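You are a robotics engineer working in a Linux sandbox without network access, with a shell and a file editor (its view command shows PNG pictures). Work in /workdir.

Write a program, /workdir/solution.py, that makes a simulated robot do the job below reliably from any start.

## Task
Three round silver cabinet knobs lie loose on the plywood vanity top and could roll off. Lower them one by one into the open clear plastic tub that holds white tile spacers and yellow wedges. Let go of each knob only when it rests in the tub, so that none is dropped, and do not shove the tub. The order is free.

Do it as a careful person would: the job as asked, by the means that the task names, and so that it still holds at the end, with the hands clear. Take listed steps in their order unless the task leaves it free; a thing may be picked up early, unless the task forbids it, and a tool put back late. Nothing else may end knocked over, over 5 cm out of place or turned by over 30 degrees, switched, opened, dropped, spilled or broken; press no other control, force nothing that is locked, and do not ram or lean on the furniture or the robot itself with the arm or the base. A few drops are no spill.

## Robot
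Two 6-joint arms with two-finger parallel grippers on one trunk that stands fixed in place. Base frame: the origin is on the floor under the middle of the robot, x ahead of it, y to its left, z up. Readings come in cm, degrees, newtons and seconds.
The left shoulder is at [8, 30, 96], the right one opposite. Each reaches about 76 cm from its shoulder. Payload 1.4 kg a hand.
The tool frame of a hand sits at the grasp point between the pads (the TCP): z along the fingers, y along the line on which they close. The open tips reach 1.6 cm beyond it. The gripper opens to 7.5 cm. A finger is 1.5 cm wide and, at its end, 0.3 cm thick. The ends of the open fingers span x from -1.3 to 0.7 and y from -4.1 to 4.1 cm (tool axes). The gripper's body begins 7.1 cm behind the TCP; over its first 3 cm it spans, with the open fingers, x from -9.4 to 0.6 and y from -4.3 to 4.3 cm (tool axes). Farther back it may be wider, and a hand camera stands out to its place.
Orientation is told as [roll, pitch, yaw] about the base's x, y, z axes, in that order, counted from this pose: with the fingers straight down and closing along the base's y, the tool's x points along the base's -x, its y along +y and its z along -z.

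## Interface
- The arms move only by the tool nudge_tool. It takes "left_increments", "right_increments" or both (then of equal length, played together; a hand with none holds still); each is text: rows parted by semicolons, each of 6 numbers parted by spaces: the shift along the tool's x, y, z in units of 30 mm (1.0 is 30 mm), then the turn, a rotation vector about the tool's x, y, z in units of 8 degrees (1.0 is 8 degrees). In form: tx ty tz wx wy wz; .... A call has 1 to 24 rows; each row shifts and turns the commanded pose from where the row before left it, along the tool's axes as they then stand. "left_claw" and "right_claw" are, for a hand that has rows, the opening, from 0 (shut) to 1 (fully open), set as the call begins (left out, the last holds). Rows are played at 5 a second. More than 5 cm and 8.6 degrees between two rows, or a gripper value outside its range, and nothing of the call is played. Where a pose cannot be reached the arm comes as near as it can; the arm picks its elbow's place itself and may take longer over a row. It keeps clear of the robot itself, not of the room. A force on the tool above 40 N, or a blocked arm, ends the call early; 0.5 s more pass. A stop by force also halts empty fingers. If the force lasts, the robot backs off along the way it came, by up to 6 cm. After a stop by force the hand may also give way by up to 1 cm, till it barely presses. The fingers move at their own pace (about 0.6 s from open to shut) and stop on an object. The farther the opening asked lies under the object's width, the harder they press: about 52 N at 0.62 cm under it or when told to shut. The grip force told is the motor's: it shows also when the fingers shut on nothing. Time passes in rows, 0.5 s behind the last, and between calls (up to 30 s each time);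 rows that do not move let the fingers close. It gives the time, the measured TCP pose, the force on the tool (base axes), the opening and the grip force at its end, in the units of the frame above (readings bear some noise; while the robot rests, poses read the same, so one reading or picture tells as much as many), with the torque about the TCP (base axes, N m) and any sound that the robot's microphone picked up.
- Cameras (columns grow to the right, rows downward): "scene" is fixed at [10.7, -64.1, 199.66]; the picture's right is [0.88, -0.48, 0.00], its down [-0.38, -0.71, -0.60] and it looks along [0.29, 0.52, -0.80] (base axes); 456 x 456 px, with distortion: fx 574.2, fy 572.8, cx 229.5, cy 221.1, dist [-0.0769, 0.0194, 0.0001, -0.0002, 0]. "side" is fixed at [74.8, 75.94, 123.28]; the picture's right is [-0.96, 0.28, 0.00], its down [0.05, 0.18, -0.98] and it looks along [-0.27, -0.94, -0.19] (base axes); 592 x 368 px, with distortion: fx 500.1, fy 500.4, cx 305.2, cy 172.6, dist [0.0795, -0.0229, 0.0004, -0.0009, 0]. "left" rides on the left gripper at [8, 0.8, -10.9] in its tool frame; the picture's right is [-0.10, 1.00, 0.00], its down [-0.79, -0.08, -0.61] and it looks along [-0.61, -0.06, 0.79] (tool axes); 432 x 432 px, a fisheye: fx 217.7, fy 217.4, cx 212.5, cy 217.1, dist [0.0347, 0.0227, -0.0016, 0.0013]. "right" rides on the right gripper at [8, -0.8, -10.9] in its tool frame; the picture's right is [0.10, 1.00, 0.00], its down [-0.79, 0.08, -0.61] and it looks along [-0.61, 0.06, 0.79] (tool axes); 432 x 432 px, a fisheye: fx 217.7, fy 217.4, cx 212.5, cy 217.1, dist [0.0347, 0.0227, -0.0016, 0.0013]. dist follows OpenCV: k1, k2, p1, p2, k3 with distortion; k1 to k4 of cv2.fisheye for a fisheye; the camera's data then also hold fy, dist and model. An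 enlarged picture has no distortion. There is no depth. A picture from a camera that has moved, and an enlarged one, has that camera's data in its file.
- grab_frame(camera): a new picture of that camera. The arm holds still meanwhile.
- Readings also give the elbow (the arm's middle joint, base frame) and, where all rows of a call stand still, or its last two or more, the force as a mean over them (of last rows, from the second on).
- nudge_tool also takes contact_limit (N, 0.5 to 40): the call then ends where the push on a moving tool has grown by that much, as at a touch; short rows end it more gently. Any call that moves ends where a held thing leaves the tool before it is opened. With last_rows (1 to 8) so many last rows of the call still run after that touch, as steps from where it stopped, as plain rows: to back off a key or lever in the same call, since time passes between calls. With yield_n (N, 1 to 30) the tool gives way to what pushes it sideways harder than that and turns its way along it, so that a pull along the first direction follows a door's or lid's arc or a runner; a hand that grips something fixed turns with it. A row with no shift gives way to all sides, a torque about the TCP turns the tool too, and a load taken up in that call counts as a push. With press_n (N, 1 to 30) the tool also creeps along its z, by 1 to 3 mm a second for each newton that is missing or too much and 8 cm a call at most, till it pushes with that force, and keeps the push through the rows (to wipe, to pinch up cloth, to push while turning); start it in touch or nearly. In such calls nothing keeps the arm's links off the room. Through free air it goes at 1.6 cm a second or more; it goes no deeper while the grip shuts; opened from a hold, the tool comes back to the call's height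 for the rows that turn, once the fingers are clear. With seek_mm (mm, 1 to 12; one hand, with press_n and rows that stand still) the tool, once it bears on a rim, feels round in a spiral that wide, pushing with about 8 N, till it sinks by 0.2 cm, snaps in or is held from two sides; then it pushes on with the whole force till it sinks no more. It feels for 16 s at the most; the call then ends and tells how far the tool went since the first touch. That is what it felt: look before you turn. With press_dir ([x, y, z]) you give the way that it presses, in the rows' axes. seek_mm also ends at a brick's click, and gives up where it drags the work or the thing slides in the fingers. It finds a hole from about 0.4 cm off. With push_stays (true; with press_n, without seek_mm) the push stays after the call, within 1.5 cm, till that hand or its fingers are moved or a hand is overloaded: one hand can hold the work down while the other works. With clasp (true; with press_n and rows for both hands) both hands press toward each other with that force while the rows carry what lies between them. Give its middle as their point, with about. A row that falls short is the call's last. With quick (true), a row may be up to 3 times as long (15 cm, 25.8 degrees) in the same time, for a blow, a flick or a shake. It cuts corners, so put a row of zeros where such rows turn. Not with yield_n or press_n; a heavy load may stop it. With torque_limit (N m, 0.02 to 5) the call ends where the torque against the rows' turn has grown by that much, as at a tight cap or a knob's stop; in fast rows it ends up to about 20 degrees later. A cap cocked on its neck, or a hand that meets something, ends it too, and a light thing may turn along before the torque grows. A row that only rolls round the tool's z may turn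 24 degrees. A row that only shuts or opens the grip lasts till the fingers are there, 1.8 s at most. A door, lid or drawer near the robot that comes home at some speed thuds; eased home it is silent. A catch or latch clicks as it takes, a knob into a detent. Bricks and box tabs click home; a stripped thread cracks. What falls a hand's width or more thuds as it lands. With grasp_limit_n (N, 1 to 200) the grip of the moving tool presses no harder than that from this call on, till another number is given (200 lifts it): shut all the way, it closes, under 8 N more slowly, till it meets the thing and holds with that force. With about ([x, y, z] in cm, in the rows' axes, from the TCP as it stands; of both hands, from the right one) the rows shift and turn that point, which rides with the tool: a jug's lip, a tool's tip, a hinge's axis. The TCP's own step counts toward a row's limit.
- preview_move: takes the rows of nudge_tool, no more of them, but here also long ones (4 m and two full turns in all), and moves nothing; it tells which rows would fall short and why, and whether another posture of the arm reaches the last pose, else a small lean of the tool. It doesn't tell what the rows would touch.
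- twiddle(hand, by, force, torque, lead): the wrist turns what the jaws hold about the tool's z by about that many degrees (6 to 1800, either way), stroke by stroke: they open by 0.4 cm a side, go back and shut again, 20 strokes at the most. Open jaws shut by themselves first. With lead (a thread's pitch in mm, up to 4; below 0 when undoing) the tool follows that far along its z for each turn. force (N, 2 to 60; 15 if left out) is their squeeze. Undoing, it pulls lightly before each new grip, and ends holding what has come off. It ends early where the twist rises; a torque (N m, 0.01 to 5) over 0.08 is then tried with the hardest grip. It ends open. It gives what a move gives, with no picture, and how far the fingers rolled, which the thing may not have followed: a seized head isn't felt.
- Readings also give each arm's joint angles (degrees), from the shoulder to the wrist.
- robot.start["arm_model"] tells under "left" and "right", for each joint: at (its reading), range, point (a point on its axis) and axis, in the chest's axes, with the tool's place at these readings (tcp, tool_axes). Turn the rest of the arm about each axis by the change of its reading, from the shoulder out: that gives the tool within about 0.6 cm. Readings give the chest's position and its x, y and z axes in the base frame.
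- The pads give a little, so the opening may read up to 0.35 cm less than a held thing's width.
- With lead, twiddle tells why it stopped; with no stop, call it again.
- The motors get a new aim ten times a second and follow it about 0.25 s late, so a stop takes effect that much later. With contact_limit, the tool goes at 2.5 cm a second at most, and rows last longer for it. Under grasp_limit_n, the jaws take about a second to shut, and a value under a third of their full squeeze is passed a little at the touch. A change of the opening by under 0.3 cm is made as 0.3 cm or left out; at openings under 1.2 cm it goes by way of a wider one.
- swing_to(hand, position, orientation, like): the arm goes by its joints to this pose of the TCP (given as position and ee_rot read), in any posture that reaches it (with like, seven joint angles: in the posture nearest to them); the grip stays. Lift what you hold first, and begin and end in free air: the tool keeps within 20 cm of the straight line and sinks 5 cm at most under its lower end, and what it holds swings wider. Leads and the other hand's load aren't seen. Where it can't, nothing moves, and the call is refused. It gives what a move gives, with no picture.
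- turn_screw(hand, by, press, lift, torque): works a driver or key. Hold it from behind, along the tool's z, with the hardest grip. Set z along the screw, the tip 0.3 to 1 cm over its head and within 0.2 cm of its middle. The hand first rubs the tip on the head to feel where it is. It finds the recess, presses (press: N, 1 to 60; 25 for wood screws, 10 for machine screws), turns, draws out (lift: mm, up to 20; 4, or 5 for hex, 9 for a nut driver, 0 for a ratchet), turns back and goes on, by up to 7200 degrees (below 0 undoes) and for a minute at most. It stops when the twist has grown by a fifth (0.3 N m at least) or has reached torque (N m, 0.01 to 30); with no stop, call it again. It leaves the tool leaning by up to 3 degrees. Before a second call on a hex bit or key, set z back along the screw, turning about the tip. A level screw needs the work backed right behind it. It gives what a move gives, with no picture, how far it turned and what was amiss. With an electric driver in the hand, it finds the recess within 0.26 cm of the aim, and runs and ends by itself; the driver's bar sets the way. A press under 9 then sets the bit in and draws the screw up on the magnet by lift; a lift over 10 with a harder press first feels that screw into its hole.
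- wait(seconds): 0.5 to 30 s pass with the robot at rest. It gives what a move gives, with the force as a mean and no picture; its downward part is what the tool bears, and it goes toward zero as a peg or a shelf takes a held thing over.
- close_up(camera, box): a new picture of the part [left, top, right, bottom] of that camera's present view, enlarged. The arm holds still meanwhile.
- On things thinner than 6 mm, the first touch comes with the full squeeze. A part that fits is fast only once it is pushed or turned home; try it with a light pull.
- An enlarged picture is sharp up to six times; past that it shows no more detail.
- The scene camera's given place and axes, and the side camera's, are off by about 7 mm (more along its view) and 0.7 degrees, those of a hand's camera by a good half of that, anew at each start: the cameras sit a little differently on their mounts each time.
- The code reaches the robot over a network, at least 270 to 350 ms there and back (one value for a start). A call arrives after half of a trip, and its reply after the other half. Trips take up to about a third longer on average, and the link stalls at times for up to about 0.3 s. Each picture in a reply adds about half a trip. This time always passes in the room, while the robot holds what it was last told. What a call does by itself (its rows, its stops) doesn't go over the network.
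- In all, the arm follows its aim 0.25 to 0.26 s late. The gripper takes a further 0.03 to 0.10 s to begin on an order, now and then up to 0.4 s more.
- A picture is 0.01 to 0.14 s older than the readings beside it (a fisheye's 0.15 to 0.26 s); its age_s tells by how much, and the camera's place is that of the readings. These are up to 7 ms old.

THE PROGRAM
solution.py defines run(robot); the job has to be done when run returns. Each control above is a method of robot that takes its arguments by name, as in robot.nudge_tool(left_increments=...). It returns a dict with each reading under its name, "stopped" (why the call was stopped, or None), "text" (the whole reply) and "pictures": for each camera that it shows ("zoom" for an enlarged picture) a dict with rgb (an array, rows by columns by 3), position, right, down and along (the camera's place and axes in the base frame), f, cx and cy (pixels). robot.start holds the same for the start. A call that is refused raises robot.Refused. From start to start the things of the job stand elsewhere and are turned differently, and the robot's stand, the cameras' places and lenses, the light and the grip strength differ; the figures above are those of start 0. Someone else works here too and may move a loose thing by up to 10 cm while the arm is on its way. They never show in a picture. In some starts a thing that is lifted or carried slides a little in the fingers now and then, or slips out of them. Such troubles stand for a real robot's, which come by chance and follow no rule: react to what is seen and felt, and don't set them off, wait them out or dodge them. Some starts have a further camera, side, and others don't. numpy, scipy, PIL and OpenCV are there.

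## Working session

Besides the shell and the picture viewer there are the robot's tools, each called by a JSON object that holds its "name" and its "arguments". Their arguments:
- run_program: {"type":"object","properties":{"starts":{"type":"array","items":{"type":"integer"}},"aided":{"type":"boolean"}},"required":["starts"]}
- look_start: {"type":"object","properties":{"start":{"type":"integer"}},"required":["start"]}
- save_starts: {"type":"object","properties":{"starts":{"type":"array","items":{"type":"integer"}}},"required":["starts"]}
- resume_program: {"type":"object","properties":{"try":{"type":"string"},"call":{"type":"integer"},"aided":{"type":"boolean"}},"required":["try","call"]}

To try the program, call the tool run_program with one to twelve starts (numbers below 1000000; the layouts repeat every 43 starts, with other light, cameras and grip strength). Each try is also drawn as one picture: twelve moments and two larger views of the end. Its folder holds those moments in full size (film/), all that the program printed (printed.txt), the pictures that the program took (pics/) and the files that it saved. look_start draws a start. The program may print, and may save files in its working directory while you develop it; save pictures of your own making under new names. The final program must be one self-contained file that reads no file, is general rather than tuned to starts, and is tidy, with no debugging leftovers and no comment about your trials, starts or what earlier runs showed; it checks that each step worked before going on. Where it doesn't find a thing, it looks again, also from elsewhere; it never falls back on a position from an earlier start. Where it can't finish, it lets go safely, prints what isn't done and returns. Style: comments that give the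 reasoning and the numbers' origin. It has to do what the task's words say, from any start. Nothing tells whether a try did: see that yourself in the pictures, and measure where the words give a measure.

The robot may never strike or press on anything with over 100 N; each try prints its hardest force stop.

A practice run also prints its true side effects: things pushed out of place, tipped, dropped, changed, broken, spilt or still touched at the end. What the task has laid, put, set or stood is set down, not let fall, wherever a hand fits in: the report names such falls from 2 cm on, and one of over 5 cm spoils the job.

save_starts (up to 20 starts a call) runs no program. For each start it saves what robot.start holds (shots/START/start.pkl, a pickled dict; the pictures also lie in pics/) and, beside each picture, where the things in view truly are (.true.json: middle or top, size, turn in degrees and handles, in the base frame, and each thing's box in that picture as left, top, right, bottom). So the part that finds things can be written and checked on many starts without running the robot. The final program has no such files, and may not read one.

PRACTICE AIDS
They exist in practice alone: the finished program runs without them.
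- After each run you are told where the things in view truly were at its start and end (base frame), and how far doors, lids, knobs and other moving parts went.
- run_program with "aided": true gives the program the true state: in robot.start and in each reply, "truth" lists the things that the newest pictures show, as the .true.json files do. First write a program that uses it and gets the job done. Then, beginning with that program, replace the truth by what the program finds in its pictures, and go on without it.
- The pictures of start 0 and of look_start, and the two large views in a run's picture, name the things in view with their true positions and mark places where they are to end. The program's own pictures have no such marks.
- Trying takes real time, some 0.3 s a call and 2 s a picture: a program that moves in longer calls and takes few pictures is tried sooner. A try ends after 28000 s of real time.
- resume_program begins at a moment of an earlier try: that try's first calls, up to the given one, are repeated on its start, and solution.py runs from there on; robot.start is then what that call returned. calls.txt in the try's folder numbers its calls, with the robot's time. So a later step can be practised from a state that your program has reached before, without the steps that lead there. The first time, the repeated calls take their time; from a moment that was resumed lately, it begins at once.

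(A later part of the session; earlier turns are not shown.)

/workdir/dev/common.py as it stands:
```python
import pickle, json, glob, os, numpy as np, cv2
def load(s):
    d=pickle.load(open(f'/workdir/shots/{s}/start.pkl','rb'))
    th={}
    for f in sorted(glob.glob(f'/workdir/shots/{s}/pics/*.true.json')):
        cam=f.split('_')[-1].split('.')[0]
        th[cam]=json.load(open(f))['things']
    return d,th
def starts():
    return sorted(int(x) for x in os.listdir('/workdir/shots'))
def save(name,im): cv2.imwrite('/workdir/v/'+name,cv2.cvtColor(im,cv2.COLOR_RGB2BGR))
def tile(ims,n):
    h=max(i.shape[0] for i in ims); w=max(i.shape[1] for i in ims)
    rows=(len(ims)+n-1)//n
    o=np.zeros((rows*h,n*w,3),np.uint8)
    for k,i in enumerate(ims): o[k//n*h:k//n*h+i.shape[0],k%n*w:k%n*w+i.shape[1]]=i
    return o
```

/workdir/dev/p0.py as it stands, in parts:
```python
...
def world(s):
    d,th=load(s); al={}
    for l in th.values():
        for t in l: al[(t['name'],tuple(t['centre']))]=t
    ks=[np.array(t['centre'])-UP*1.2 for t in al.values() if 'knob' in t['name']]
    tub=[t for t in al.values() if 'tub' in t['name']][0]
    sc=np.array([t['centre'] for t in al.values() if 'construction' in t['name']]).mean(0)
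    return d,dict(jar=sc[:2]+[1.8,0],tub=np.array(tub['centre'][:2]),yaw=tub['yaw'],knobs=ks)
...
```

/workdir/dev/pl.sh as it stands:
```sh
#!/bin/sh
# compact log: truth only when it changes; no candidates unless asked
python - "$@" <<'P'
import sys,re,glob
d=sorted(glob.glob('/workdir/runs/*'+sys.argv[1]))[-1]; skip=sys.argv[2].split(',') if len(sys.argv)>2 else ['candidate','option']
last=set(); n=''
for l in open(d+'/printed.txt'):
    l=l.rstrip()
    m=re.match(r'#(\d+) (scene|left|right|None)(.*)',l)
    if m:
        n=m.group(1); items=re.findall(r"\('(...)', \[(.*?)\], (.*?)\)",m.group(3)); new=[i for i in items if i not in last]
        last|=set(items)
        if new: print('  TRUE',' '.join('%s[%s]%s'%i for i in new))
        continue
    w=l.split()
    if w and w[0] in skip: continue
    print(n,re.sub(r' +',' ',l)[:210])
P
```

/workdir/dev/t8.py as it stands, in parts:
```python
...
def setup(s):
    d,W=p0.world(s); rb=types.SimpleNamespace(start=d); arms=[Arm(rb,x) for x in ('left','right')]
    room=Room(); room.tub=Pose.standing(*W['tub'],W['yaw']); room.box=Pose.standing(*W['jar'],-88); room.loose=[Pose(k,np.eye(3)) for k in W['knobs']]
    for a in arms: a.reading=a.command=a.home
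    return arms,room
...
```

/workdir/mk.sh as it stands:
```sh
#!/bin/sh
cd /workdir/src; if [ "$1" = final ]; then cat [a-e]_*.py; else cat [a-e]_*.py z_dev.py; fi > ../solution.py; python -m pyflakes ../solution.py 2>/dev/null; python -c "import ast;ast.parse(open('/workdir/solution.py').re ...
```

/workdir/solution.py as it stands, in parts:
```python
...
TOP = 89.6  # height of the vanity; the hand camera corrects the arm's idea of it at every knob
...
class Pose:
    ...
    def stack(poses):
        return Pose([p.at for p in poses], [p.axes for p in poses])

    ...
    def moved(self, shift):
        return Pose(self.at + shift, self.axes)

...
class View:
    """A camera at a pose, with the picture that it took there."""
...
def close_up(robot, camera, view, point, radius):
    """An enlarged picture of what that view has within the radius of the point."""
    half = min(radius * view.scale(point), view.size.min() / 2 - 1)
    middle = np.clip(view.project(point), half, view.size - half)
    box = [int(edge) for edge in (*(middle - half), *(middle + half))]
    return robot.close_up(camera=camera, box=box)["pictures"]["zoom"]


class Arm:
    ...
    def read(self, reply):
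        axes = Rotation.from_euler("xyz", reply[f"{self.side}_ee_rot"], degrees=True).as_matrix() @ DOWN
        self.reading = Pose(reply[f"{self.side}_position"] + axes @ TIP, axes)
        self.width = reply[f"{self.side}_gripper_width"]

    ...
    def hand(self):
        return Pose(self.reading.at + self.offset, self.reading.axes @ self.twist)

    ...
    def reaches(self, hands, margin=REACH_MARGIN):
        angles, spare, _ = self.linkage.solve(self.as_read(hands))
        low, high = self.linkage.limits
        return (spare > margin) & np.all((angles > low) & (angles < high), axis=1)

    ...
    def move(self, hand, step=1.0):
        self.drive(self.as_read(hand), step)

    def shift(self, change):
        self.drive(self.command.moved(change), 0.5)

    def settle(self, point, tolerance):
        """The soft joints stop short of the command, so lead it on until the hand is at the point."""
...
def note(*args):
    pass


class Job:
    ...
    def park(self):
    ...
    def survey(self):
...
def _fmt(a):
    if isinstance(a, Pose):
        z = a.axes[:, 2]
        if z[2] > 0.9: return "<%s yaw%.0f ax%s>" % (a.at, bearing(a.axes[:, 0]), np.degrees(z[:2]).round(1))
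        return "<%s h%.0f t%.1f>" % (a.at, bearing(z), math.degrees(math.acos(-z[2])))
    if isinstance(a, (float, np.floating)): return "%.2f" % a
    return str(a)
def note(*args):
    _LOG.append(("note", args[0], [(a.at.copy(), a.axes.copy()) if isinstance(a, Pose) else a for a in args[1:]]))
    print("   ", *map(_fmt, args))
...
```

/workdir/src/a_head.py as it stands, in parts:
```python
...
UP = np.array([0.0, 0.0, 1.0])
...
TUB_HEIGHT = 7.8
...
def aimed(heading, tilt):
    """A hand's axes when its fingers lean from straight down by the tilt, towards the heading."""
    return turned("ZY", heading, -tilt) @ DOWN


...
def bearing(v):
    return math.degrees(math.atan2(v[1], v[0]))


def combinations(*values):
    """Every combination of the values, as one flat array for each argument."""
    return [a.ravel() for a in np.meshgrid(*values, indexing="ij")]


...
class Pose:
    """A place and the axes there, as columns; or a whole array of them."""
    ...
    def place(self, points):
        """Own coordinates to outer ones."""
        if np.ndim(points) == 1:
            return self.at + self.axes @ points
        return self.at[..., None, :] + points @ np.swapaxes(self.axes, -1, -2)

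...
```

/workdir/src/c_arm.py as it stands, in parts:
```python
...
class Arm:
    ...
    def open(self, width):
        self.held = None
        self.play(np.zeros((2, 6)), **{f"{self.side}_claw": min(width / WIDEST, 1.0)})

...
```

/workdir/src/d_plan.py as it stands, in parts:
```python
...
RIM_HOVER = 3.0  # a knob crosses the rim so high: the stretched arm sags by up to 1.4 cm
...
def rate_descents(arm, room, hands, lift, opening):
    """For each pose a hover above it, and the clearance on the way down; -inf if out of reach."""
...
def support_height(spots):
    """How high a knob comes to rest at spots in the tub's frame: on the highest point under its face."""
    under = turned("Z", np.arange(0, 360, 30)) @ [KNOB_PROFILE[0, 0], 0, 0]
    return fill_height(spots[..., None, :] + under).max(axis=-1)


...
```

```bash
cd /workdir/dev; cat > t10.py <<'E'
from lib import *
import p0
for s in range(20):
    d,W=p0.world(s); print(s,'side' in d['pictures'],'tub',W['tub'],W['yaw'],'box',W['jar'],'knobs',[k[:2].round(1).tolist() for k in W['knobs']])
E
python t10.py; sed -n '/def world/,/^def /p' p0.py | head -30; grep RESULT ../runs/007_*/printed.txt | grep 'h 0.15' | cut -c1-200
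```

```text
0 True tub [66.5  4.9] -94.0 box [ 53.5 -19.7] knobs [[54.1, 18.9], [46.7, -11.1], [52.0, -1.1]]
1 True tub [61.5  0.7] -90.0 box [ 48.5 -19.7] knobs [[56.1, 27.4], [50.3, -3.7], [47.3, 20.5]]
2 True tub [61.2  5.4] 14.0 box [ 48.5 -19.7] knobs [[58.4, 26.0], [47.2, -10.0], [49.2, 7.1]]
3 True tub [59.2  7.9] 57.0 box [ 48.4 -14.8] knobs [[55.8, 34.2], [42.8, 0.5], [43.0, 9.7]]
4 True tub [54.1 -3.4] -60.0 box [ 43.4 -19.8] knobs [[51.5, 26.7], [39.5, -9.0], [47.0, 15.2]]
5 True tub [61.   1.3] 163.0 box [ 48.4 -14.8] knobs [[41.7, 18.3], [47.6, -1.6], [45.5, 24.5]]
6 True tub [66.4 -0.1] -77.0 box [ 53.5 -19.7] knobs [[56.9, 24.5], [53.6, -7.6], [48.6, 18.8]]
7 True tub [65.4  9.4] -175.0 box [ 53.4 -14.8] knobs [[53.6, 18.9], [59.5, -4.7], [54.0, 2.8]]
8 True tub [59.7  6.2] 47.0 box [ 48.4 -14.8] knobs [[43.8, 33.9], [44.2, -4.3], [41.9, 10.3]]
9 True tub [63.  -2.4] -2.0 box [ 48.5 -24.7] knobs [[59.9, 15.5], [49.8, -15.5], [41.1, 3.1]]
10 True tub [55.8  1.8] -104.0 box [ 43.4 -24.8] knobs [[56.1, 14.7], [43.6, -14.0], [50.4, 13.2]]
11 True tub [56.5  0.7] -90.0 box [ 43.4 -19.8] knobs [[38.9, 11.8], [42.5, -9.8], [45.6, 6.8]]
12 True tub [60.3  1.4] 112.0 box [ 48.5 -19.7] knobs [[51.5, 21.9], [41.1, -14.1], [44.0, -2.0]]
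13 True tub [64.  -1.2] -58.0 box [ 53.8 -24.7] knobs [[63.6, 17.9], [54.5, -16.2], [46.1, 0.2]]
14 True tub [ 62.8 -15.2] -5.0 box [ 48.5 -24.7] knobs [[60.3, 14.8], [48.2, 1.2], [47.1, 8.2]]
15 True tub [59.7 -0.3] -88.0 box [ 48.5 -19.7] knobs [[41.9, 8.0], [48.4, -7.3], [58.1, 12.3]]
16 True tub [66.  -7.1] -15.0 box [ 53.5 -24.7] knobs [[51.5, 21.1], [49.4, -13.9], [53.7, -5.7]]
17 True tub [59.9 -7. ] 130.0 box [ 48.5 -24.7] knobs [[55.5, 14.7], [44.3, 3.2], [42.9, -2.7]]
18 True tub [58.9  2.8] 111.0 box [ 48.5 -19.7] knobs [[48.8, 29.8], [42.8, -5.6], [44.2, 9.8]]
19 True tub [64.3  1.2] -90.0 box [ 53.5 -19.7] knobs [[47.4, 18.4], [47.4, 0.4], [62.9, 11.7]]
def world(s):
    d,th=load(s); al={}
    for l in th.values():
        for t in l: al[(t['name'],tuple(t['centre']))]=t
    ks=[np.array(t['centre'])-UP*1.2 for t in al.values() if 'knob' in t['name']]
    tub=[t for t in al.values() if 'tub' in t['name']][0]
    sc=np.array([t['centre'] for t in al.values() if 'construction' in t['name']]).mean(0)
    return d,dict(jar=sc[:2]+[1.8,0],tub=np.array(tub['centre'][:2]),yaw=tub['yaw'],knobs=ks)
if __name__=='__main__':
  for s in starts():
    d,W=world(s); print('start',s,W['tub'],W['yaw'],'jar',W['jar'])
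    for side in ('left','right'):
        kin=Kin(d['arm_model'][side],np.array(d['chest position']))
        for i,K in enumerate(W['knobs']):
            az=math.degrees(math.atan2(*(K-kin.base)[1::-1]))
            h,t=[a.ravel() for a in np.meshgrid(az+np.arange(-90,91,7.5),np.arange(5,61,2.5))]
            R=tool(h,t); p=K+UP*1.2-R@TIP; m=kin.ok(p,R)
            if not m.any(): print('   ',side,K[:2],'unreachable'); continue
            c=clear(W,kin,p[m],R[m],4.5,[k for j,k in enumerate(W['knobs']) if j!=i]); sc=np.minimum(c.min(1),2.5)-0.005*np.abs(h[m]-az)-0.005*np.abs(t[m]-25); b=sc.argmax()
            print('   ',side,K[:2],'dh %.0f tilt %.0f'%(h[m][b]-az,t[m][b]),c[b])
        az=math.degrees(math.atan2(*(W['tub']-kin.base[:2])[::-1]))
        for zt in (93.2,94.0):
            h,t,x,y=[a.ravel() for a in np.meshgrid(az+np.arange(-60,61,10),np.arange(15,66,5),np.arange(-4,4.1,1),np.arange(-4,4.1,1))]
            R=tool(h,t); p=np.c_[W['tub'][0]+x,W['tub'][1]+y,0*x+zt]-R@TIP; m=kin.ok(p,R)
            if not m.any(): print('   ',side,'tub unreachable'); continue
            h,t,x,y=h[m],t[m],x[m],y[m]
            c=clear(W,kin,p[m],R[m],3.0,[]); sc=c.min(1); b=sc.argmax()
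            n=[len({(a,b_) for a,b_ in zip(x[sc>mm],y[sc>mm])}) for mm in (0.5,1.0)]
            print('   ',side,'TUB zt',zt,'dh %.0f tilt %.0f'%(h[b]-az,t[b]),x[b],y[b],c[b],'spots',n)
../runs/007_start18/printed.txt:RESULT h 0.15 f 0.0 F 14 tilt 40 | real h 0.20 f 0.06 | ok w 2.84 2.84 2.84 [ 0.12 -0.    0.2 ] [0.03 0.   0.22] [0.03 0.01 0.21] turn 0.5 0.1
../runs/007_start2/printed.txt:RESULT h 0.15 f 0.0 F 14 tilt 40 | real h 0.15 f -1.09 | SLIP lift w 2.67 the knob slipped out of the fingers
../runs/007_start2/printed.txt:RESULT h 0.15 f 0.0 F 35 tilt 25 | real h 0.16 f -0.01 | ok w 3.04 3.04 3.04 [ 0.06 -0.08  0.17] [-0.02 -0.02  0.17] [-0.01 -0.01  0.17] turn 1.6 0.2
../runs/007_start3/printed.txt:RESULT h 0.15 f 0.3 F 14 tilt 25 | real h 0.14 f 0.28 | ok w 2.84 2.84 2.84 [-0.12  0.09  0.18] [-0.18 -0.    0.22] [-0.19 -0.01  0.24] turn 0.3 0.0
../runs/007_start3/printed.txt:RESULT h 0.15 f 0.0 F 14 tilt 25 | real h 0.20 f -0.07 | SLIP lift w 2.84 the knob slipped out of the fingers
../runs/007_start3/printed.txt:RESULT h 0.15 f 0.0 F 35 tilt 25 | real h 0.11 f 0.06 | ok w 2.84 2.84 2.84 [0.07 0.12 0.05] [-0.01  0.    0.14] [-0.03  0.    0.16] turn 1.0 0.1
../runs/007_start3/printed.txt:RESULT h 0.15 f 0.3 F 35 tilt 40 | real h 0.33 f 0.35 | ok w 2.80 2.80 2.80 [0.03 0.05 0.42] [-0.08 -0.01  0.47] [-0.11  0.    0.52] turn 0.8 0.4
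../runs/007_start4/printed.txt:RESULT h 0.15 f 0.0 F 14 tilt 40 | real h 0.31 f 0.12 | ok w 2.86 2.86 2.86 [0.1  0.08 0.26] [0.04 0.   0.37] [0.02 0.01 0.39] turn 0.3 0.2
../runs/007_start4/printed.txt:RESULT h 0.15 f 0.3 F 14 tilt 25 | real h 0.22 f 0.33 | ok w 2.85 2.85 2.85 [-0.21  0.03  0.27] [-0.29 -0.01  0.36] [-0.31 -0.01  0.39] turn 0.4 0.1
../runs/007_start4/printed.txt:RESULT h 0.15 f 0.3 F 35 tilt 25 | real h 0.18 f 0.31 | ok w 2.95 2.95 2.95 [-0.14  0.09  0.24] [-0.22 -0.01  0.31] [-0.23 -0.01  0.32] turn 0.6 0.3
../runs/007_start4/printed.txt:RESULT h 0.15 f 0.0 F 35 tilt 40 | real h 0.18 f 0.09 | ok w 2.86 2.86 2.86 [ 0.14 -0.01  0.08] [ 0.16 -0.02  0.11] [ 0.16 -0.03  0.13] turn 0.3 0.2
../runs/007_start8/printed.txt:RESULT h 0.15 f 0.0 F 14 tilt 40 | real h 0.17 f -0.03 | ok w 3.04 2.90 2.87 [ 0.26 -0.11  0.12] [0.39 0.06 0.07] [0.47 0.04 0.08] turn 4.5 2.6
../runs/007_start8/printed.txt:RESULT h 0.15 f 0.3 F 14 tilt 40 | real h 0.22 f 0.32 | ok w 2.87 2.87 2.87 [-0.09 -0.04  0.37] [-0.13  0.03  0.36] [-0.13  0.03  0.36] turn 0.5 0.1
../runs/007_start8/printed.txt:RESULT h 0.15 f 0.3 F 35 tilt 25 | real h 0.25 f 0.41 | ok w 2.83 2.83 2.83 [-0.2   0.21  0.34] [-0.2   0.02  0.31] [-0.2   0.02  0.31] turn 0.3 0.0
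../runs/007_start8/printed.txt:RESULT h 0.15 f 0.0 F 35 tilt 25 | real h 0.23 f 0.05 | ok w 2.83 2.83 2.83 [0.06 0.15 0.21] [0.07 0.01 0.19] [0.07 0.02 0.18] turn 0.2 0.0
```

```bash
cd /workdir; ./dev/pl.sh 006_start1 candidate,option,via | head -120
```

```text
  TRUE cab[56.1, 27.4, 90.8]0 cle[61.5, 0.7, 93.5]-90.0 cab[50.3, -3.7, 90.8]0 cab[47.3, 20.5, 90.8]0
1  mount left True [-0.12 0.16 0.45]
4  mount right True [ 0.25 0.06 -0.41]
8  tub <[60.66 1.46 89.6 ] yaw-90 ax[ 0. -0.]> 0.73 0.59
9  box <[ 47.75 -19.25 89.6 ] yaw95 ax[0. 0.]> 0.62 <[ 47.75 -19.25 89.6 ] yaw95 ax[0. 0.]> 0.70
21  pick left <[55.36 27.93 90.5 ] h-2 t25.0> 2.50
24  sight left <[56.3 27.05 89.38] yaw0 ax[-0.4 0.9]> 0.55 <[55.42 28.07 96.83] h-2 t25.7>
24  learnt <[55.36 27.93 89.6 ] yaw0 ax[0. 0.]> [-0.89 0.79 0.24] [-0.62 0.37 0.3 ]
24  pick left <[55.36 27.93 90.5 ] h-2 t25.0> 2.50
26  sight left <[55.1 27.96 89.85] yaw0 ax[0.3 0.4]> 0.60 <[55.43 28.16 93.77] h-2 t25.8>
26  learnt <[55.12 27.98 89.6 ] yaw0 ax[0. 0.]> [-0.89 0.79 -0.01] [-0.88 0.18 0.43]
29  sight left <[55.25 27.98 89.51] yaw0 ax[-0.5 0.1]> 0.52 <[55.1 28.1 90.48] h-2 t25.0>
29  learnt <[55.25 27.98 89.6 ] yaw0 ax[0. 0.]> [-0.89 0.79 0.08] [-0.98 0.57 0.47]
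29  error [-0.15 0.12 0.07]
29  shut 2.60
29 #31 TEXT clock: 40.0 | left_position: [55.97, 27.32, 94.34] | left_ee_rot: [-0.9, -25.3, -2.1] | left_force: [-0.6, -0.2, -0.6] | left_moment: [-0.03, -0.03, 0.01] | left_gripper_width: 0.0 | left_gripper_force
29 the knob slipped out of the fingers
  TRUE cab[56.5, 27.4, 90.9]0
35  tub <[60.66 1.45 89.6 ] yaw-90 ax[ 0. -0.]> 0.73 0.59
47  pick left <[46.58 21.1 90.5 ] h-12 t25.0> 2.50
50  sight left <[46.42 21.1 89.55] yaw0 ax[0.1 0. ]> 0.61 <[46.39 21.04 96.53] h-13 t25.0>
50  learnt <[46.58 21.1 89.6 ] yaw0 ax[0. 0.]> [-0.74 0.78 0.13] [-1.02 0.53 0.49]
50  pick left <[46.58 21.1 90.5 ] h-12 t25.0> 2.50
52  sight left <[46.6 21.16 89.62] yaw0 ax[-0. -0.1]> 0.62 <[46.56 21.09 93.27] h-13 t25.3>
52  learnt <[46.59 21.16 89.6 ] yaw0 ax[0. 0.]> [-0.74 0.78 0.11] [-0.97 0.54 0.47]
55  sight left <[46.62 21.17 89.6 ] yaw0 ax[-0.2 0.3]> 0.54 <[46.58 21.13 90.5 ] h-13 t25.5>
55  learnt <[46.62 21.18 89.6 ] yaw0 ax[0. 0.]> [-0.74 0.78 0.11] [-1.17 0.75 0.56]
55  error [-0.04 -0.05 0. ]
55  shut 2.63
  TRUE cab[47.3, 20.5, 93.2]1
58  held [ 0.28 -0.02 0.76] <[46.57 21.15 91.98] yaw-0 ax[ 0.9 -0.3]> 0.62 2.63
58  drop <[62.65 -0.52 93.94] h-18 t50.0> <[ 62.65 -0.52 101.68] h-18 t56.0> 1.64
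  TRUE cab[62.7, -1.6, 102.1]31
61  held [ 0.3 -0.02 0.75] <[ 62.72 -0.99 101.37] h162 t149.0> 0.58 2.63
62  tub sight <[60.78 1.2 89.79] yaw-88 ax[0.5 1. ]> 0.49 <[60.66 1.45 89.6 ] yaw-90 ax[ 0. -0.]> <[ 62.29 -0.83 102.05] h-18 t56.1>
62  learnt <[60.66 1.45 89.6 ] yaw-88 ax[ 0. -0.]> [-0.95 0.87 -0.1 ] [-1.65 0.58 1.28]
62  drop <[62.74 -0.45 93.94] h-18 t50.0> <[ 62.74 -0.45 101.68] h-18 t59.0> 1.59
  TRUE cab[63.5, -1.3, 97.3]29
68  tub sight <[60.66 1.37 89.65] yaw-88 ax[0.5 0.3]> 0.54 <[60.66 1.45 89.6 ] yaw-88 ax[ 0. -0.]> <[62.83 -0.51 97.16] h-17 t54.8>
68  learnt <[60.72 1.39 89.6 ] yaw-88 ax[ 0. -0.]> [-0.95 0.87 -0.14] [-1.83 0.27 1.55]
  TRUE cab[63.5, -1.5, 96.7]27
72  tub sight <[60.74 1.45 89.53] yaw-88 ax[0.2 0. ]> 0.56 <[60.72 1.39 89.6 ] yaw-88 ax[ 0. -0.]> <[62.84 -0.65 96.39] h-18 t52.3>
72  learnt <[60.76 1.45 89.6 ] yaw-88 ax[ 0. -0.]> [-0.95 0.87 -0.06] [-1.87 0.12 1.6 ]
72  lower [0.04 0.2 0.32] [ 0.18 -0.07 1.01]
72  lower [-0.03 0.2 -0.18] [ 0.24 -0.12 1.11]
72  lower [ 0.09 0.15 -0.42] [ 0.13 -0.13 0.96]
72  lower [ 0.21 -0.01 -0.63] [-0.01 -0.02 0.76]
72  lower [ 0.29 0.04 -0.67] [-0.16 -0.07 0.41]
72  lower [ 0.29 -0.18 -0.71] [-0.25 0.14 0.05]
  TRUE cab[64.1, -1.4, 93.4]4
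80  held [-0.25 -0.02 1.17] <[64.08 -1. 92.71] yaw-4 ax[-23.6 6.4]> 0.31 2.55
81  tub sight <[60.63 1.25 89.71] yaw-88 ax[-0.3 -0. ]> 0.48 <[60.76 1.45 89.6 ] yaw-88 ax[ 0. -0.]> <[63.08 -0.66 93.26] h-18 t50.4>
81  learnt <[60.61 1.25 89.6 ] yaw-88 ax[ 0. -0.]> [-0.95 0.87 -0.18] [-1.81 0.3 1.53]
81  gap -0.33 <[2.13 2.77 2.84] yaw84 ax[ -8.2 -22.9]>
  TRUE cab[63.9, -1.4, 93.3]7
85  tub sight <[60.54 1.2 89.6 ] yaw-88 ax[-1.4 0.2]> 0.32 <[60.61 1.25 89.6 ] yaw-88 ax[ 0. -0.]> <[ 62.86 -0.35 100.18] h-18 t55.2>
85  learnt <[60.33 1.23 89.6 ] yaw-88 ax[ 0. -0.]> [-0.95 0.87 -0.23] [-1.74 1.45 1.37]
89  tub <[60.71 0.76 89.6 ] yaw90 ax[0. 0.]> 0.68 0.31
99  pick left <[55.74 27.92 90.5 ] h-2 t25.0> 2.50
102  sight left <[55.07 28.23 89.63] yaw0 ax[ 1.3 -1. ]> 0.58 <[55.54 28.04 96.81] h-2 t25.5>
102  learnt <[55.74 27.92 89.6 ] yaw0 ax[0. 0.]> [-0.41 0.65 -0.25] [-1.06 0.38 1.07]
102  pick left <[55.74 27.92 90.5 ] h-2 t25.0> 2.50
104  sight left <[56.05 27.95 89.38] yaw-0 ax[-0.1 -0.2]> 0.57 <[55.5 27.89 92.4 ] h-3 t24.1>
104  learnt <[56.04 27.94 89.6 ] yaw-0 ax[ 0. -0.]> [-0.41 0.65 -0.03] [-0.89 0.49 0.99]
107  sight left <[56.07 27.92 89.53] yaw-0 ax[-0.1 -0.1]> 0.57 <[56.01 27.85 90.6 ] h-3 t25.0>
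107  learnt <[56.07 27.92 89.6 ] yaw-0 ax[ 0. -0.]> [-0.41 0.65 0.04] [-0.8 0.57 0.94]
107  error [-0.06 -0.06 0.17]
107  shut 2.74
  TRUE cab[56.4, 27.4, 93.7]0
110  held [0.18 0. 0.7 ] <[56.05 27.92 92.46] yaw-0 ax[-0.5 -0.2]> 0.57 2.74
110  drop <[62.69 -1.21 93.97] h-18 t50.0> <[ 62.69 -1.21 101.57] h-18 t56.0> 1.59
  TRUE cab[62.6, -1.6, 101.8]31
113  held [0.19 0.01 0.69] <[ 62.75 -1.29 101.09] h162 t148.7> 0.55 2.74
114  tub sight <[61.07 0.91 89.76] yaw-88 ax[-0.8 0.9]> 0.38 <[60.71 0.76 89.6 ] yaw90 ax[0. 0.]> <[ 62.34 -1.12 101.59] h-18 t55.7>
114  learnt <[60.71 0.76 89.6 ] yaw-88 ax[ 0. -0.]> [-0.65 0.35 -0.16] [-1.09 1.37 1.34]
114  drop <[63.65 2.86 93.95] h12 t55.0> <[ 63.65 2.86 101.64] h12 t64.0> 1.01
  TRUE cab[63.8, 2.9, 102.1]40
116  held [0.18 0. 0.71] <[ 64.01 3.25 101.27] h-167 t140.8> 0.51 2.74
117  tub sight <[60.71 0.51 89.63] yaw-88 ax[ 0. -0.]> 0.35 <[60.71 0.76 89.6 ] yaw-88 ax[ 0. -0.]> <[ 63.47 3.13 101.74] h12 t63.6>
117  learnt <[60.71 0.76 89.6 ] yaw-88 ax[ 0. -0.]> [-0.66 0.6 -0.19] [-1.07 1.36 1.32]
117  drop <[63.62 2.85 93.94] h12 t55.0> <[ 63.62 2.85 101.64] h12 t64.0> 1.03
  TRUE cab[64.0, 2.3, 99.2]37
120  tub sight <[60.73 0.83 89.56] yaw-88 ax[ 0.8 -0.2]> 0.41 <[60.71 0.76 89.6 ] yaw-88 ax[ 0. -0.]> <[63.57 2.87 98.7 ] h12 t60.6>
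120  learnt <[60.84 0.81 89.6 ] yaw-88 ax[ 0. -0.]> [-0.66 0.6 -0.12] [-0.93 0.75 1.07]
  TRUE cab[63.8, 2.1, 96.5]33
122  tub sight <[61.17 1.16 89.59] yaw-88 ax[0.7 1. ]> 0.52 <[60.84 0.81 89.6 ] yaw-88 ax[ 0. -0.]> <[63.48 2.86 96.06] h12 t57.3>
122  learnt <[61.23 1.25 89.6 ] yaw-88 ax[ 0. -0.]> [-0.66 0.6 -0.07] [-1.29 0. 1.65]
122  lower [-0.08 -0.03 1.04] [0.38 0.08 0.04]
122  lower [-0.01 -0.02 -0. ] [0.33 0.08 0.68]
122  lower [ 0.12 -0.08 -0.34] [0.2 0.14 0.62]
122  lower [ 0.17 -0.05 -0.33] [0.11 0.14 0.21]
122  lower [ 0.35 -0.08 -0.42] [-0.12 0.19 -0.1 ]
122  lower [ 0.38 -0.09 -0.42] [-0.25 0.22 -0.5 ]
  TRUE cab[65.2, 2.6, 93.7]7 cab[64.3, -1.4, 93.3]14
130  held [-0.23 -0.06 1.47] <[65.81 3.5 92.93] h-167 t148.7> 0.32 2.55
131  tub sight <[61.13 1.16 89.63] yaw-89 ax[0.5 0.5]> 0.48 <[61.23 1.25 89.6 ] yaw-88 ax[ 0. -0.]> <[64.47 3.28 93.56] h12 t56.1>
131  learnt <[61.16 1.19 89.6 ] yaw-89 ax[ 0. -0.]> [-0.66 0.6 -0.06] [-1.46 -0.46 1.93]
131  gap -0.38 <[-2.1 3.85 3.43] h-79 t147.8>
  TRUE cab[65.9, 2.9, 93.4]8 cab[65.1, -2.1, 92.8]23
135  tub sight <[60.88 0.85 89.89] yaw-89 ax[0.4 0.3]> 0.22 <[61.16 1.19 89.6 ] yaw-89 ax[ 0. -0.]> <[63.92 3.6 99.15] h13 t63.3>
141  tub <[60.72 0.59 89.6 ] yaw90 ax[0. 0.]> 0.53 0.22
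151  pick right <[49.49 -2.93 90.5 ] h2 t45.0> 2.11
155  sight right <[49.59 -2.12 89.89] yaw-0 ax[-1.2 -3.3]> 0.57 <[48.96 -2.79 96.51] h1 t44.1>
155  learnt <[49.49 -2.93 89.6 ] yaw-0 ax[ 0. -0.]> [-0.89 0.28 -0.26] [ 1.88 1.05 -1.83]
155  pick right <[49.49 -2.93 90.5 ] h2 t45.0> 2.11
157  sight right <[49.46 -2.92 89.72] yaw-0 ax[-0.4 -1.1]> 0.56 <[49.19 -2.87 92.43] h2 t44.1>
157  learnt <[49.44 -2.96 89.6 ] yaw-0 ax[ 0. -0.]> [-0.89 0.28 -0.38] [ 2.49 1.44 -2.42]
161  sight right <[49.47 -2.95 89.56] yaw-0 ax[-0.4 -0.2]> 0.56 <[49.28 -3.02 90.43] h2 t44.1>
161  learnt <[49.46 -2.95 89.6 ] yaw-0 ax[ 0. -0.]> [-0.89 0.28 -0.33] [ 2.63 1.77 -2.54]
161  error [-0.18 -0.07 -0.02]
161  shut 2.49
  TRUE cab[50.0, -3.9, 92.4]2
164  held [0.74 0.04 0.85] <[49.03 -2.99 91.23] yaw0 ax[1.6 0.7]> 0.65 2.49
164  drop <[62.63 0.54 93.79] h-1 t50.0> <[ 62.63 0.54 101.65] h-1 t59.0> 2.09
  TRUE cab[63.3, -0.1, 101.6]15
168  held [0.73 0.03 0.87] <[ 62.65 0.52 100.57] yaw-3 ax[-14.6 -0.1]> 0.67 2.49
169  tub sight <[60.53 1.47 89.79] yaw-94 ax[-1.5 -0.5]> 0.35 <[60.72 0.59 89.6 ] yaw90 ax[0. 0.]> <[ 62.28 0.47 101.65] h-1 t58.7>
169  learnt <[60.72 0.59 89.6 ] yaw-94 ax[ 0. -0.]> [-0.45 -0.52 -0.56] [ 2.86 2.96 -2.85]
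169  drop <[60.64 0.56 93.65] h-1 t45.0> <[ 60.64 0.56 101.55] h-1 t54.0> 0.85
  TRUE cab[61.2, 0.0, 101.5]10
```

```bash
cd /workdir; cat dev/t9.py; for r in 002_start0 003_start0 004_start0 005_start1 005_start18; do echo == $r; grep -i -E "width|grip|shut|closed" runs/$r/printed.txt | cut -c1-160 | head -8; done; grep RESULT runs/007_*/printed.txt | grep -v 'h 0.15' | cut -c6-130 | sort -k3,3 | awk '{print}' | cut -d'|' -f2- | cut -c1-60
```

```text
from lib import *
import sys
for run in sys.argv[1:]:
    L=[e for e in pickle.load(open(f'/workdir/runs/{run}/log.pkl','rb')) if e[0]!='note']
    for i,(name,kw,r) in enumerate(L):
        if 'grasp_limit_n' in kw:
            side='left' if 'left_claw' in kw else 'right'
            print(run,i,side,[ (L[j][2].get(side+'_gripper_width'),L[j][2].get(side+'_gripper_force'),L[j][2].get(side+'_position',[0,0,0])[2],L[j][2].get('clock')) for j in range(i,i+3)])
        if r.get('stopped'): print('   ',i,r['stopped'],[l for l in r['text'].split('\n') if not l.startswith(('left_','right_','chest','clock'))])
== 002_start0
left_gripper_width: 7.5
left_gripper_force: 0.1
right_gripper_width: 7.5
right_gripper_force: 0.1
    zoom(robot,'side',P['side'],L.p+[-4,0,10],130,'grip side')
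== 003_start0
left_gripper_width: 0.0
left_gripper_force: 34.7
right_gripper_width: 7.5
right_gripper_force: 0.1
left_gripper_width: 3.0
left_gripper_force: 0.0
right_gripper_width: 7.5
right_gripper_force: 0.1
== 004_start0
left_gripper_width: 0.0
left_gripper_force: 34.5
right_gripper_width: 7.5
right_gripper_force: 0.0
== 005_start1
== 005_start18
 real h 0.60 f -0.03 | ok w 2.81 2.81 2.81 [0.18 0.13 0.35] 
 real h 0.56 f 0.29 | SLIP shake w 2.81 the knob slipped out
 real h 0.56 f 0.08 | SLIP lift w 2.64 the knob slipped out 
 real h 0.61 f -0.05 | ok w 2.72 2.72 2.72 [ 0.48 -0.19  0.4
 real h 0.55 f 0.10 | SLIP lift w 2.20 the knob slipped out 
 real h 0.38 f 0.42 | ok w 2.80 2.80 2.76 [-0.13  0.1   0.53
 real h 0.57 f 0.38 | SLIP lift w 1.92 the knob slipped out 
 real h 0.54 f 0.12 | ok w 2.83 2.83 2.83 [0.14 0.08 0.3 ] [
 real h 0.42 f 0.06 | ok w 2.79 2.79 2.79 [ 0.13 -0.03  0.38
 real h 0.64 f 0.37 | SLIP lift w 2.75 the knob slipped out 
 real h 0.54 f 0.23 | ok w 2.75 2.71 2.71 [0.3  0.01 0.48] [
 real h 0.43 f -0.06 | ok w 2.83 2.83 2.83 [ 0.34 -0.01  0.2
 real h 0.58 f 0.03 | ok w 2.76 2.76 2.76 [0.19 0.07 0.48] [
 real h 0.61 f 0.35 | ok w 2.83 2.83 2.83 [-0.22  0.09  0.5 
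 real h 0.49 f 0.44 | ok w 2.83 2.83 2.83 [-0.19  0.07  0.56
 real h 0.96 f 0.25 | SLIP shake w 2.52 the knob slipped out
 real h 0.90 f 0.36 | SLIP lift w 2.52 the knob slipped out 
 real h 0.87 f 0.04 | SLIP lift w 2.31 the knob slipped out 
 real h 0.86 f 0.04 | ok w 2.68 2.68 2.68 [ 0.55 -0.02  0.52
 real h 0.80 f 0.07 | SLIP lift w 1.60 the knob slipped out 
 real h 1.08 f 0.38 | SLIP lift w 2.56 the knob slipped out 
 real h 1.00 f 0.36 | SLIP lift w 1.44 the knob slipped out 
 real h 0.98 f 0.01 | SLIP lift w 2.77 the knob slipped out 
 real h 0.93 f -0.03 | SLIP lift w 2.17 the knob slipped out
 real h 0.88 f 0.27 | SLIP lift w 2.48 the knob slipped out 
 real h 0.95 f 0.23 | SLIP lift w 1.96 the knob slipped out 
 real h 0.91 f -0.17 | SLIP lift w 2.59 the knob slipped out
 real h 0.77 f 0.07 | SLIP lift w 1.71 the knob slipped out 
 real h 0.75 f 0.19 | ok w 2.73 2.73 2.73 [ 0.34 -0.09  0.66
 real h 0.72 f 0.31 | SLIP lift w 2.52 the knob slipped out 
```

```bash
cd /workdir/dev; cat > t11.py <<'E'
from t8 import *
def table(arm,room,rise,opening=4.0):
    x,y=combinations(np.arange(-4.5,4.6,0.75),np.arange(-5.25,5.3,0.75)); spots=np.c_[x,y,0*x]; spots[:,2]=support_height(spots)
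    turn,tilt=combinations(np.arange(-60,61,10),np.arange(25,71,2.5))
    axes=aimed(bearing(room.tub.at-arm.linkage.base)+turn,tilt)
    hands=Pose(np.repeat(room.tub.place(spots)+UP*rise,len(axes),0),np.tile(axes,(len(spots),1,1)))
    lift=np.repeat(TUB_HEIGHT+RIM_HOVER-spots[:,2],len(axes))
    hov,g=rate_descents(arm,room,hands,lift,opening); g=g.reshape(len(spots),-1); w=g.argmax(1); g=g.max(1)
    b=g.argmax(); lk=np.argsort(-g)[:60]
    S=np.array(list(itertools.combinations(lk,3))); ok=np.ones(len(S),bool)
    for a,c in itertools.combinations(S.T,2): ok&=np.linalg.norm(spots[a,:2]-spots[c,:2],axis=1)>=3.4
    w3=np.where(ok,g[S].min(1),-9).max()
    return '%.2f(t%.0f dh%.0f %s) 3:%.2f'%(g[b],tilt[w[b]],turn[w[b]],spots[b],w3)
TIGHT=-1
import lib; lib.TIGHT=-0.01
for s in map(int,sys.argv[1:]):
    arms,room=setup(s); room.loose=[]
    for a in arms:
        a.held=Pose([-0.1,0,0.5],aimed(0,40).T)
        print(s,a.side,room.tub.at[:2],' | '.join(table(a,room,r) for r in (0.05,0.7)))
E
time python t11.py 0 6 16 13 7 9 19 14 1
```

```text
0 left [66.5  4.9] 1.02(t55 dh20 [-0.8  2.2  2.9]) 3:0.55 | 1.51(t55 dh20 [-0.8  2.2  2.9]) 3:0.59
0 right [66.5  4.9] 0.00(t62 dh-20 [-4.5 -3.8  3.3]) 3:0.00 | 0.00(t68 dh-30 [-4.5 -3.8  3.3]) 3:0.00
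6 left [66.4 -0.1] 0.17(t58 dh0 [1.5 1.5 3.1]) 3:0.00 | 0.40(t62 dh20 [0.8 3.  2.9]) 3:0.00
6 right [66.4 -0.1] 0.69(t60 dh-10 [-0.8  3.   2.9]) 3:0.22 | 1.05(t60 dh-10 [0.8 3.  2.9]) 3:0.55
16 left [66.  -7.1] 0.00(t55 dh-20 [-4.5 -4.5  2.4]) 3:0.00 | 0.00(t58 dh10 [-4.5 -5.2  2.4]) 3:0.00
16 right [66.  -7.1] 1.15(t55 dh-30 [ 3.  -0.8  3.3]) 3:0.38 | 1.37(t55 dh-20 [3.  0.8 3.3]) 3:0.63
13 left [64.  -1.2] 0.91(t55 dh-10 [3.  0.  3.3]) 3:0.24 | 1.19(t58 dh-20 [3.  0.  3.3]) 3:0.36
13 right [64.  -1.2] 1.36(t52 dh10 [-0.8  2.2  2.9]) 3:0.79 | 1.87(t52 dh10 [-0.8  2.2  2.9]) 3:0.86
7 left [65.4  9.4] 1.57(t50 dh20 [-2.2 -0.8  3.2]) 3:0.82 | 1.93(t50 dh20 [-2.2  0.8  3.1]) 3:0.89
7 right [65.4  9.4] 0.00(t58 dh0 [0.  4.5 2.9]) 3:0.00 | 0.00(t60 dh0 [-1.5  4.5  3. ]) 3:0.00
9 left [63.  -2.4] 0.99(t55 dh10 [3.  0.  3.3]) 3:0.22 | 1.25(t55 dh20 [2.2 0.8 3.2]) 3:0.61
9 right [63.  -2.4] 1.48(t50 dh-20 [2.2 0.  3.2]) 3:0.62 | 1.75(t52 dh-30 [ 2.2 -0.8  3.2]) 3:0.69
19 left [64.3  1.2] 1.05(t52 dh10 [0.8 2.2 2.8]) 3:0.55 | 1.39(t52 dh20 [0.  1.5 2.9]) 3:0.65
19 right [64.3  1.2] 0.79(t60 dh-30 [1.5 3.  3. ]) 3:0.22 | 1.00(t58 dh-10 [-2.2  2.2  3.1]) 3:0.40
14 left [ 62.8 -15.2] 0.00(t62 dh-10 [-4.5 -3.8  3.3]) 3:0.00 | 0.00(t62 dh-10 [-4.5 -3.8  3.3]) 3:0.00
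14 right [ 62.8 -15.2] 2.09(t42 dh-20 [ 1.5 -0.8  3.1]) 3:1.30 | 2.50(t40 dh-20 [1.5 0.  3.1]) 3:1.45
1 left [61.5  0.7] 1.62(t50 dh20 [0.8 2.2 2.8]) 3:0.72 | 2.09(t50 dh20 [0.8 2.2 2.8]) 3:0.89
1 right [61.5  0.7] 1.38(t52 dh-30 [0.8 2.2 2.8]) 3:0.61 | 1.77(t52 dh-20 [-0.8  2.2  2.9]) 3:0.79
real	0m30.681s
user	0m28.316s
sys	0m2.472s
```

```bash
cd /workdir; ls runs/002_start0 runs/002_start0/pics runs/003_start0/pics runs/004_start0/pics | head -120 | tr '\n' ' '; ls v; sed -n 1,40p dev/m2.py
```

```text
runs/002_start0: calls.txt film film.png log.pkl pics printed.txt solution.py  runs/002_start0/pics: 000_left.json 000_left.png 000_right.json 000_right.png 000_scene.json 000_scene.png 000_side.json 000_side.png 012_zoom.json 012_zoom.png 013_zoom.json 013_zoom.png 014_zoom.json 014_zoom.png 015_zoom.json 015_zoom.png 016_zoom.json 016_zoom.png 018_side.json 018_side.png 021_side.json 021_side.png  runs/003_start0/pics: 000_left.json 000_left.png 000_right.json 000_right.png 000_scene.json 000_scene.png 000_side.json 000_side.png 022_zoom.json 022_zoom.png 023_left.json 023_left.png 025_left.json 025_left.png 026_zoom.json 026_zoom.png 031_left.json 031_left.png 032_zoom.json 032_zoom.png 033_zoom.json 033_zoom.png 037_left.json 037_left.png 038_zoom.json 038_zoom.png 039_zoom.json 039_zoom.png 041_left.json 041_left.png 042_zoom.json 042_zoom.png 044_zoom.json 044_zoom.png 046_zoom.json 046_zoom.png 049_left.json 049_left.png 050_zoom.json 050_zoom.png 052_left.json 052_left.png 053_zoom.json 053_zoom.png 055_zoom.json 055_zoom.png 058_left.json 058_left.png  runs/004_start0/pics: 000_left.json 000_left.png 000_right.json 000_right.png 000_scene.json 000_scene.png 000_side.json 000_side.png 007_left.json 007_left.png 008_zoom.json 008_zoom.png 012_left.json 012_left.png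 013_zoom.json 013_zoom.png 014_zoom.json 014_zoom.png 017_zoom.json 017_zoom.png 018_zoom.json 018_zoom.png 020_zoom.json 020_zoom.png 023_left.json 023_left.png 024_zoom.json 024_zoom.png 025_zoom.json 025_zoom.png 038_zoom.json 038_zoom.png 039_left.json 039_left.png 043_zoom.json 043_zoom.png a.png
b.png
c.png
sc0.png
sc1.png
exec(open('base0.py').read()); exec(open('vis0.py').read())
from common import *
def pic(r,n):
    d=json.load(open(f'../runs/{r}/pics/{n}.json')); d['rgb']=cv2.imread(f'../runs/{r}/pics/{n}.png')[:,:,::-1].copy(); return View(d)
A=[54.1,18.9,89.6];B=[52,-1.1,89.6]
items=[('002_start0','012_zoom',A),('002_start0','015_zoom',A),('003_start0','026_zoom',A),('003_start0','032_zoom',A),('003_start0','038_zoom',A),('004_start0','052_zoom',B),('004_start0','057_zoom',B),('004_start0','060_zoom',[52.3,-1.6,89.6]),('004_start0','008_zoom',[60.8,18.2,89.6])]
ims=[];fits=[]
for r,n,K in items:
    v=pic(r,n); K=np.array(K); s=v.px_per_cm(K)
    sc,f=search_knob(v,K,UP,1.8*s,[0.88,0.94,1,1.06,1.12])
    f,a,q,res,w=fit_knob(v,f,UP); print(n,round(s),sc,f-K,np.degrees(a[:2]),q,np.linalg.norm(f-v.eye)/np.linalg.norm(K-v.eye))
    ims.append(draw_knob(v,f,a)); fits.append((v,f,a))
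save('a.png',tile(ims,3))
```

```bash
cd /workdir/dev; cat > t12.py <<'E'
from lib import *
import types
L=pickle.load(open('/workdir/runs/002_start0/log.pkl','rb'))
print(type(L),len(L))
for i,e in enumerate(L):
    try: print(i,[x if isinstance(x,str) else type(x).__name__ for x in e][:3], {k:v for k,v in e[1].items() if k in('camera','box')} if isinstance(e[1],dict) else '')
    except Exception as ex: print(i,type(e),list(e)[:5])
E
python t12.py; python - <<'E'
import cv2,numpy as np
ims=[cv2.resize(cv2.imread(f'/workdir/runs/002_start0/pics/{n}.png'),(500,500)) for n in ('013_zoom','014_zoom','016_zoom')]
cv2.imwrite('/workdir/v/a.png',np.hstack(ims))
E
```

```text
<class 'list'> 19
0 ['start', 'dict'] {}
1 ['move', 'dict'] {}
2 ['move', 'dict'] {}
3 ['move', 'dict'] {}
4 ['move', 'dict'] {}
5 ['move', 'dict'] {}
6 ['move', 'dict'] {}
7 ['move', 'dict'] {}
8 ['move', 'dict'] {}
9 ['move', 'dict'] {}
10 ['knob side', 'dict'] {}
11 ['tub side', 'dict'] {}
12 ['tub scene', 'dict'] {}
13 ['knob scene', 'dict'] {}
14 ['jar side', 'dict'] {}
15 ['move', 'dict'] {}
16 ['side', 'dict'] {}
17 ['move', 'dict'] {}
18 ['side', 'dict'] {}
```

View /workdir/v/a.png

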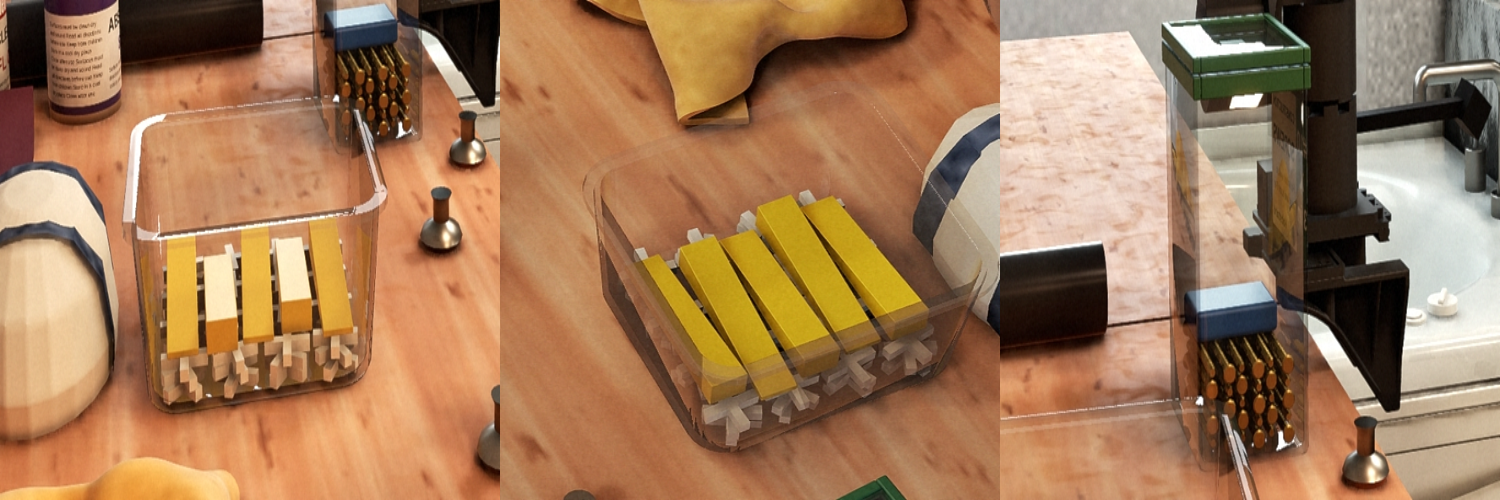

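```bash
cd /workdir; cat > dev/e6.py <<'E'
def experiment(self):
    self.park(); self.survey()
    arm = self.arms[0]
    side = View(self.robot.start["pictures"]["side"])
    arm.open(3.9)
    def shot(name, r=15):
        p = close_up(self.robot, "side", side, arm.hand.place(np.array([-1.0, 0, -10])), r)
        note("shot", name, arm.hand, arm.width)
    at = np.array([50.0, 38.0, 110.0]); head = bearing(side.pose.at - at) - 90
    for tilt in (10, 55):
        goal = Pose(at + UP * (4 if tilt > 30 else 0), aimed(head, tilt)); print(arm.reaches(Pose.stack([goal])))
        arm.move(goal, 3); arm.settle(goal.at, 0.5); shot("side%d" % tilt)
    goal = Pose(at + [4, 0, 4], aimed(head + 60, 40)); print(arm.reaches(Pose.stack([goal])))
    arm.move(goal, 3); shot("front")
    # touch the top with the tips, and then with the camera
    for tilt in (35, 50, 58, 66):
        goal = Pose([62, 42, TOP + 8], aimed(12, tilt)); print(arm.reaches(Pose.stack([goal])))
        arm.move(goal, 3); arm.settle(goal.at, 0.5)
        low = arm.hand.place(np.array([7.7, 0, -12.9]))[2] - 1.7 - arm.hand.at[2]
        arm.move(arm.hand.moved(UP * (TOP + 1.8 - min(low, 0) - arm.hand.at[2])))
        zs = [arm.hand.at[2]]
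        while len(zs) < 5 or zs[-5] - zs[-1] > 0.5:
            arm.shift(-0.4 * UP); zs.append(arm.hand.at[2])
        cam = arm.hand.place(np.array([7.7, 0, -12.9]))
        print("tilt", tilt, _fmt(arm.hand), "tip", np.array(zs[-8:]) - TOP, "camera middle over top %.2f" % (cam[2] - TOP))
        shot("touch%d" % tilt)
        arm.shift(4 * UP)
Job.run = experiment
E
./mk.sh; cat dev/e6.py >> solution.py; python - <<'E'
import re
s=open('/workdir/solution.py').read()
print(s[-200:])
E
```

```text
1182 ../solution.py
      print("tilt", tilt, _fmt(arm.hand), "tip", np.array(zs[-8:]) - TOP, "camera middle over top %.2f" % (cam[2] - TOP))
        shot("touch%d" % tilt)
        arm.shift(4 * UP)
Job.run = experiment
```

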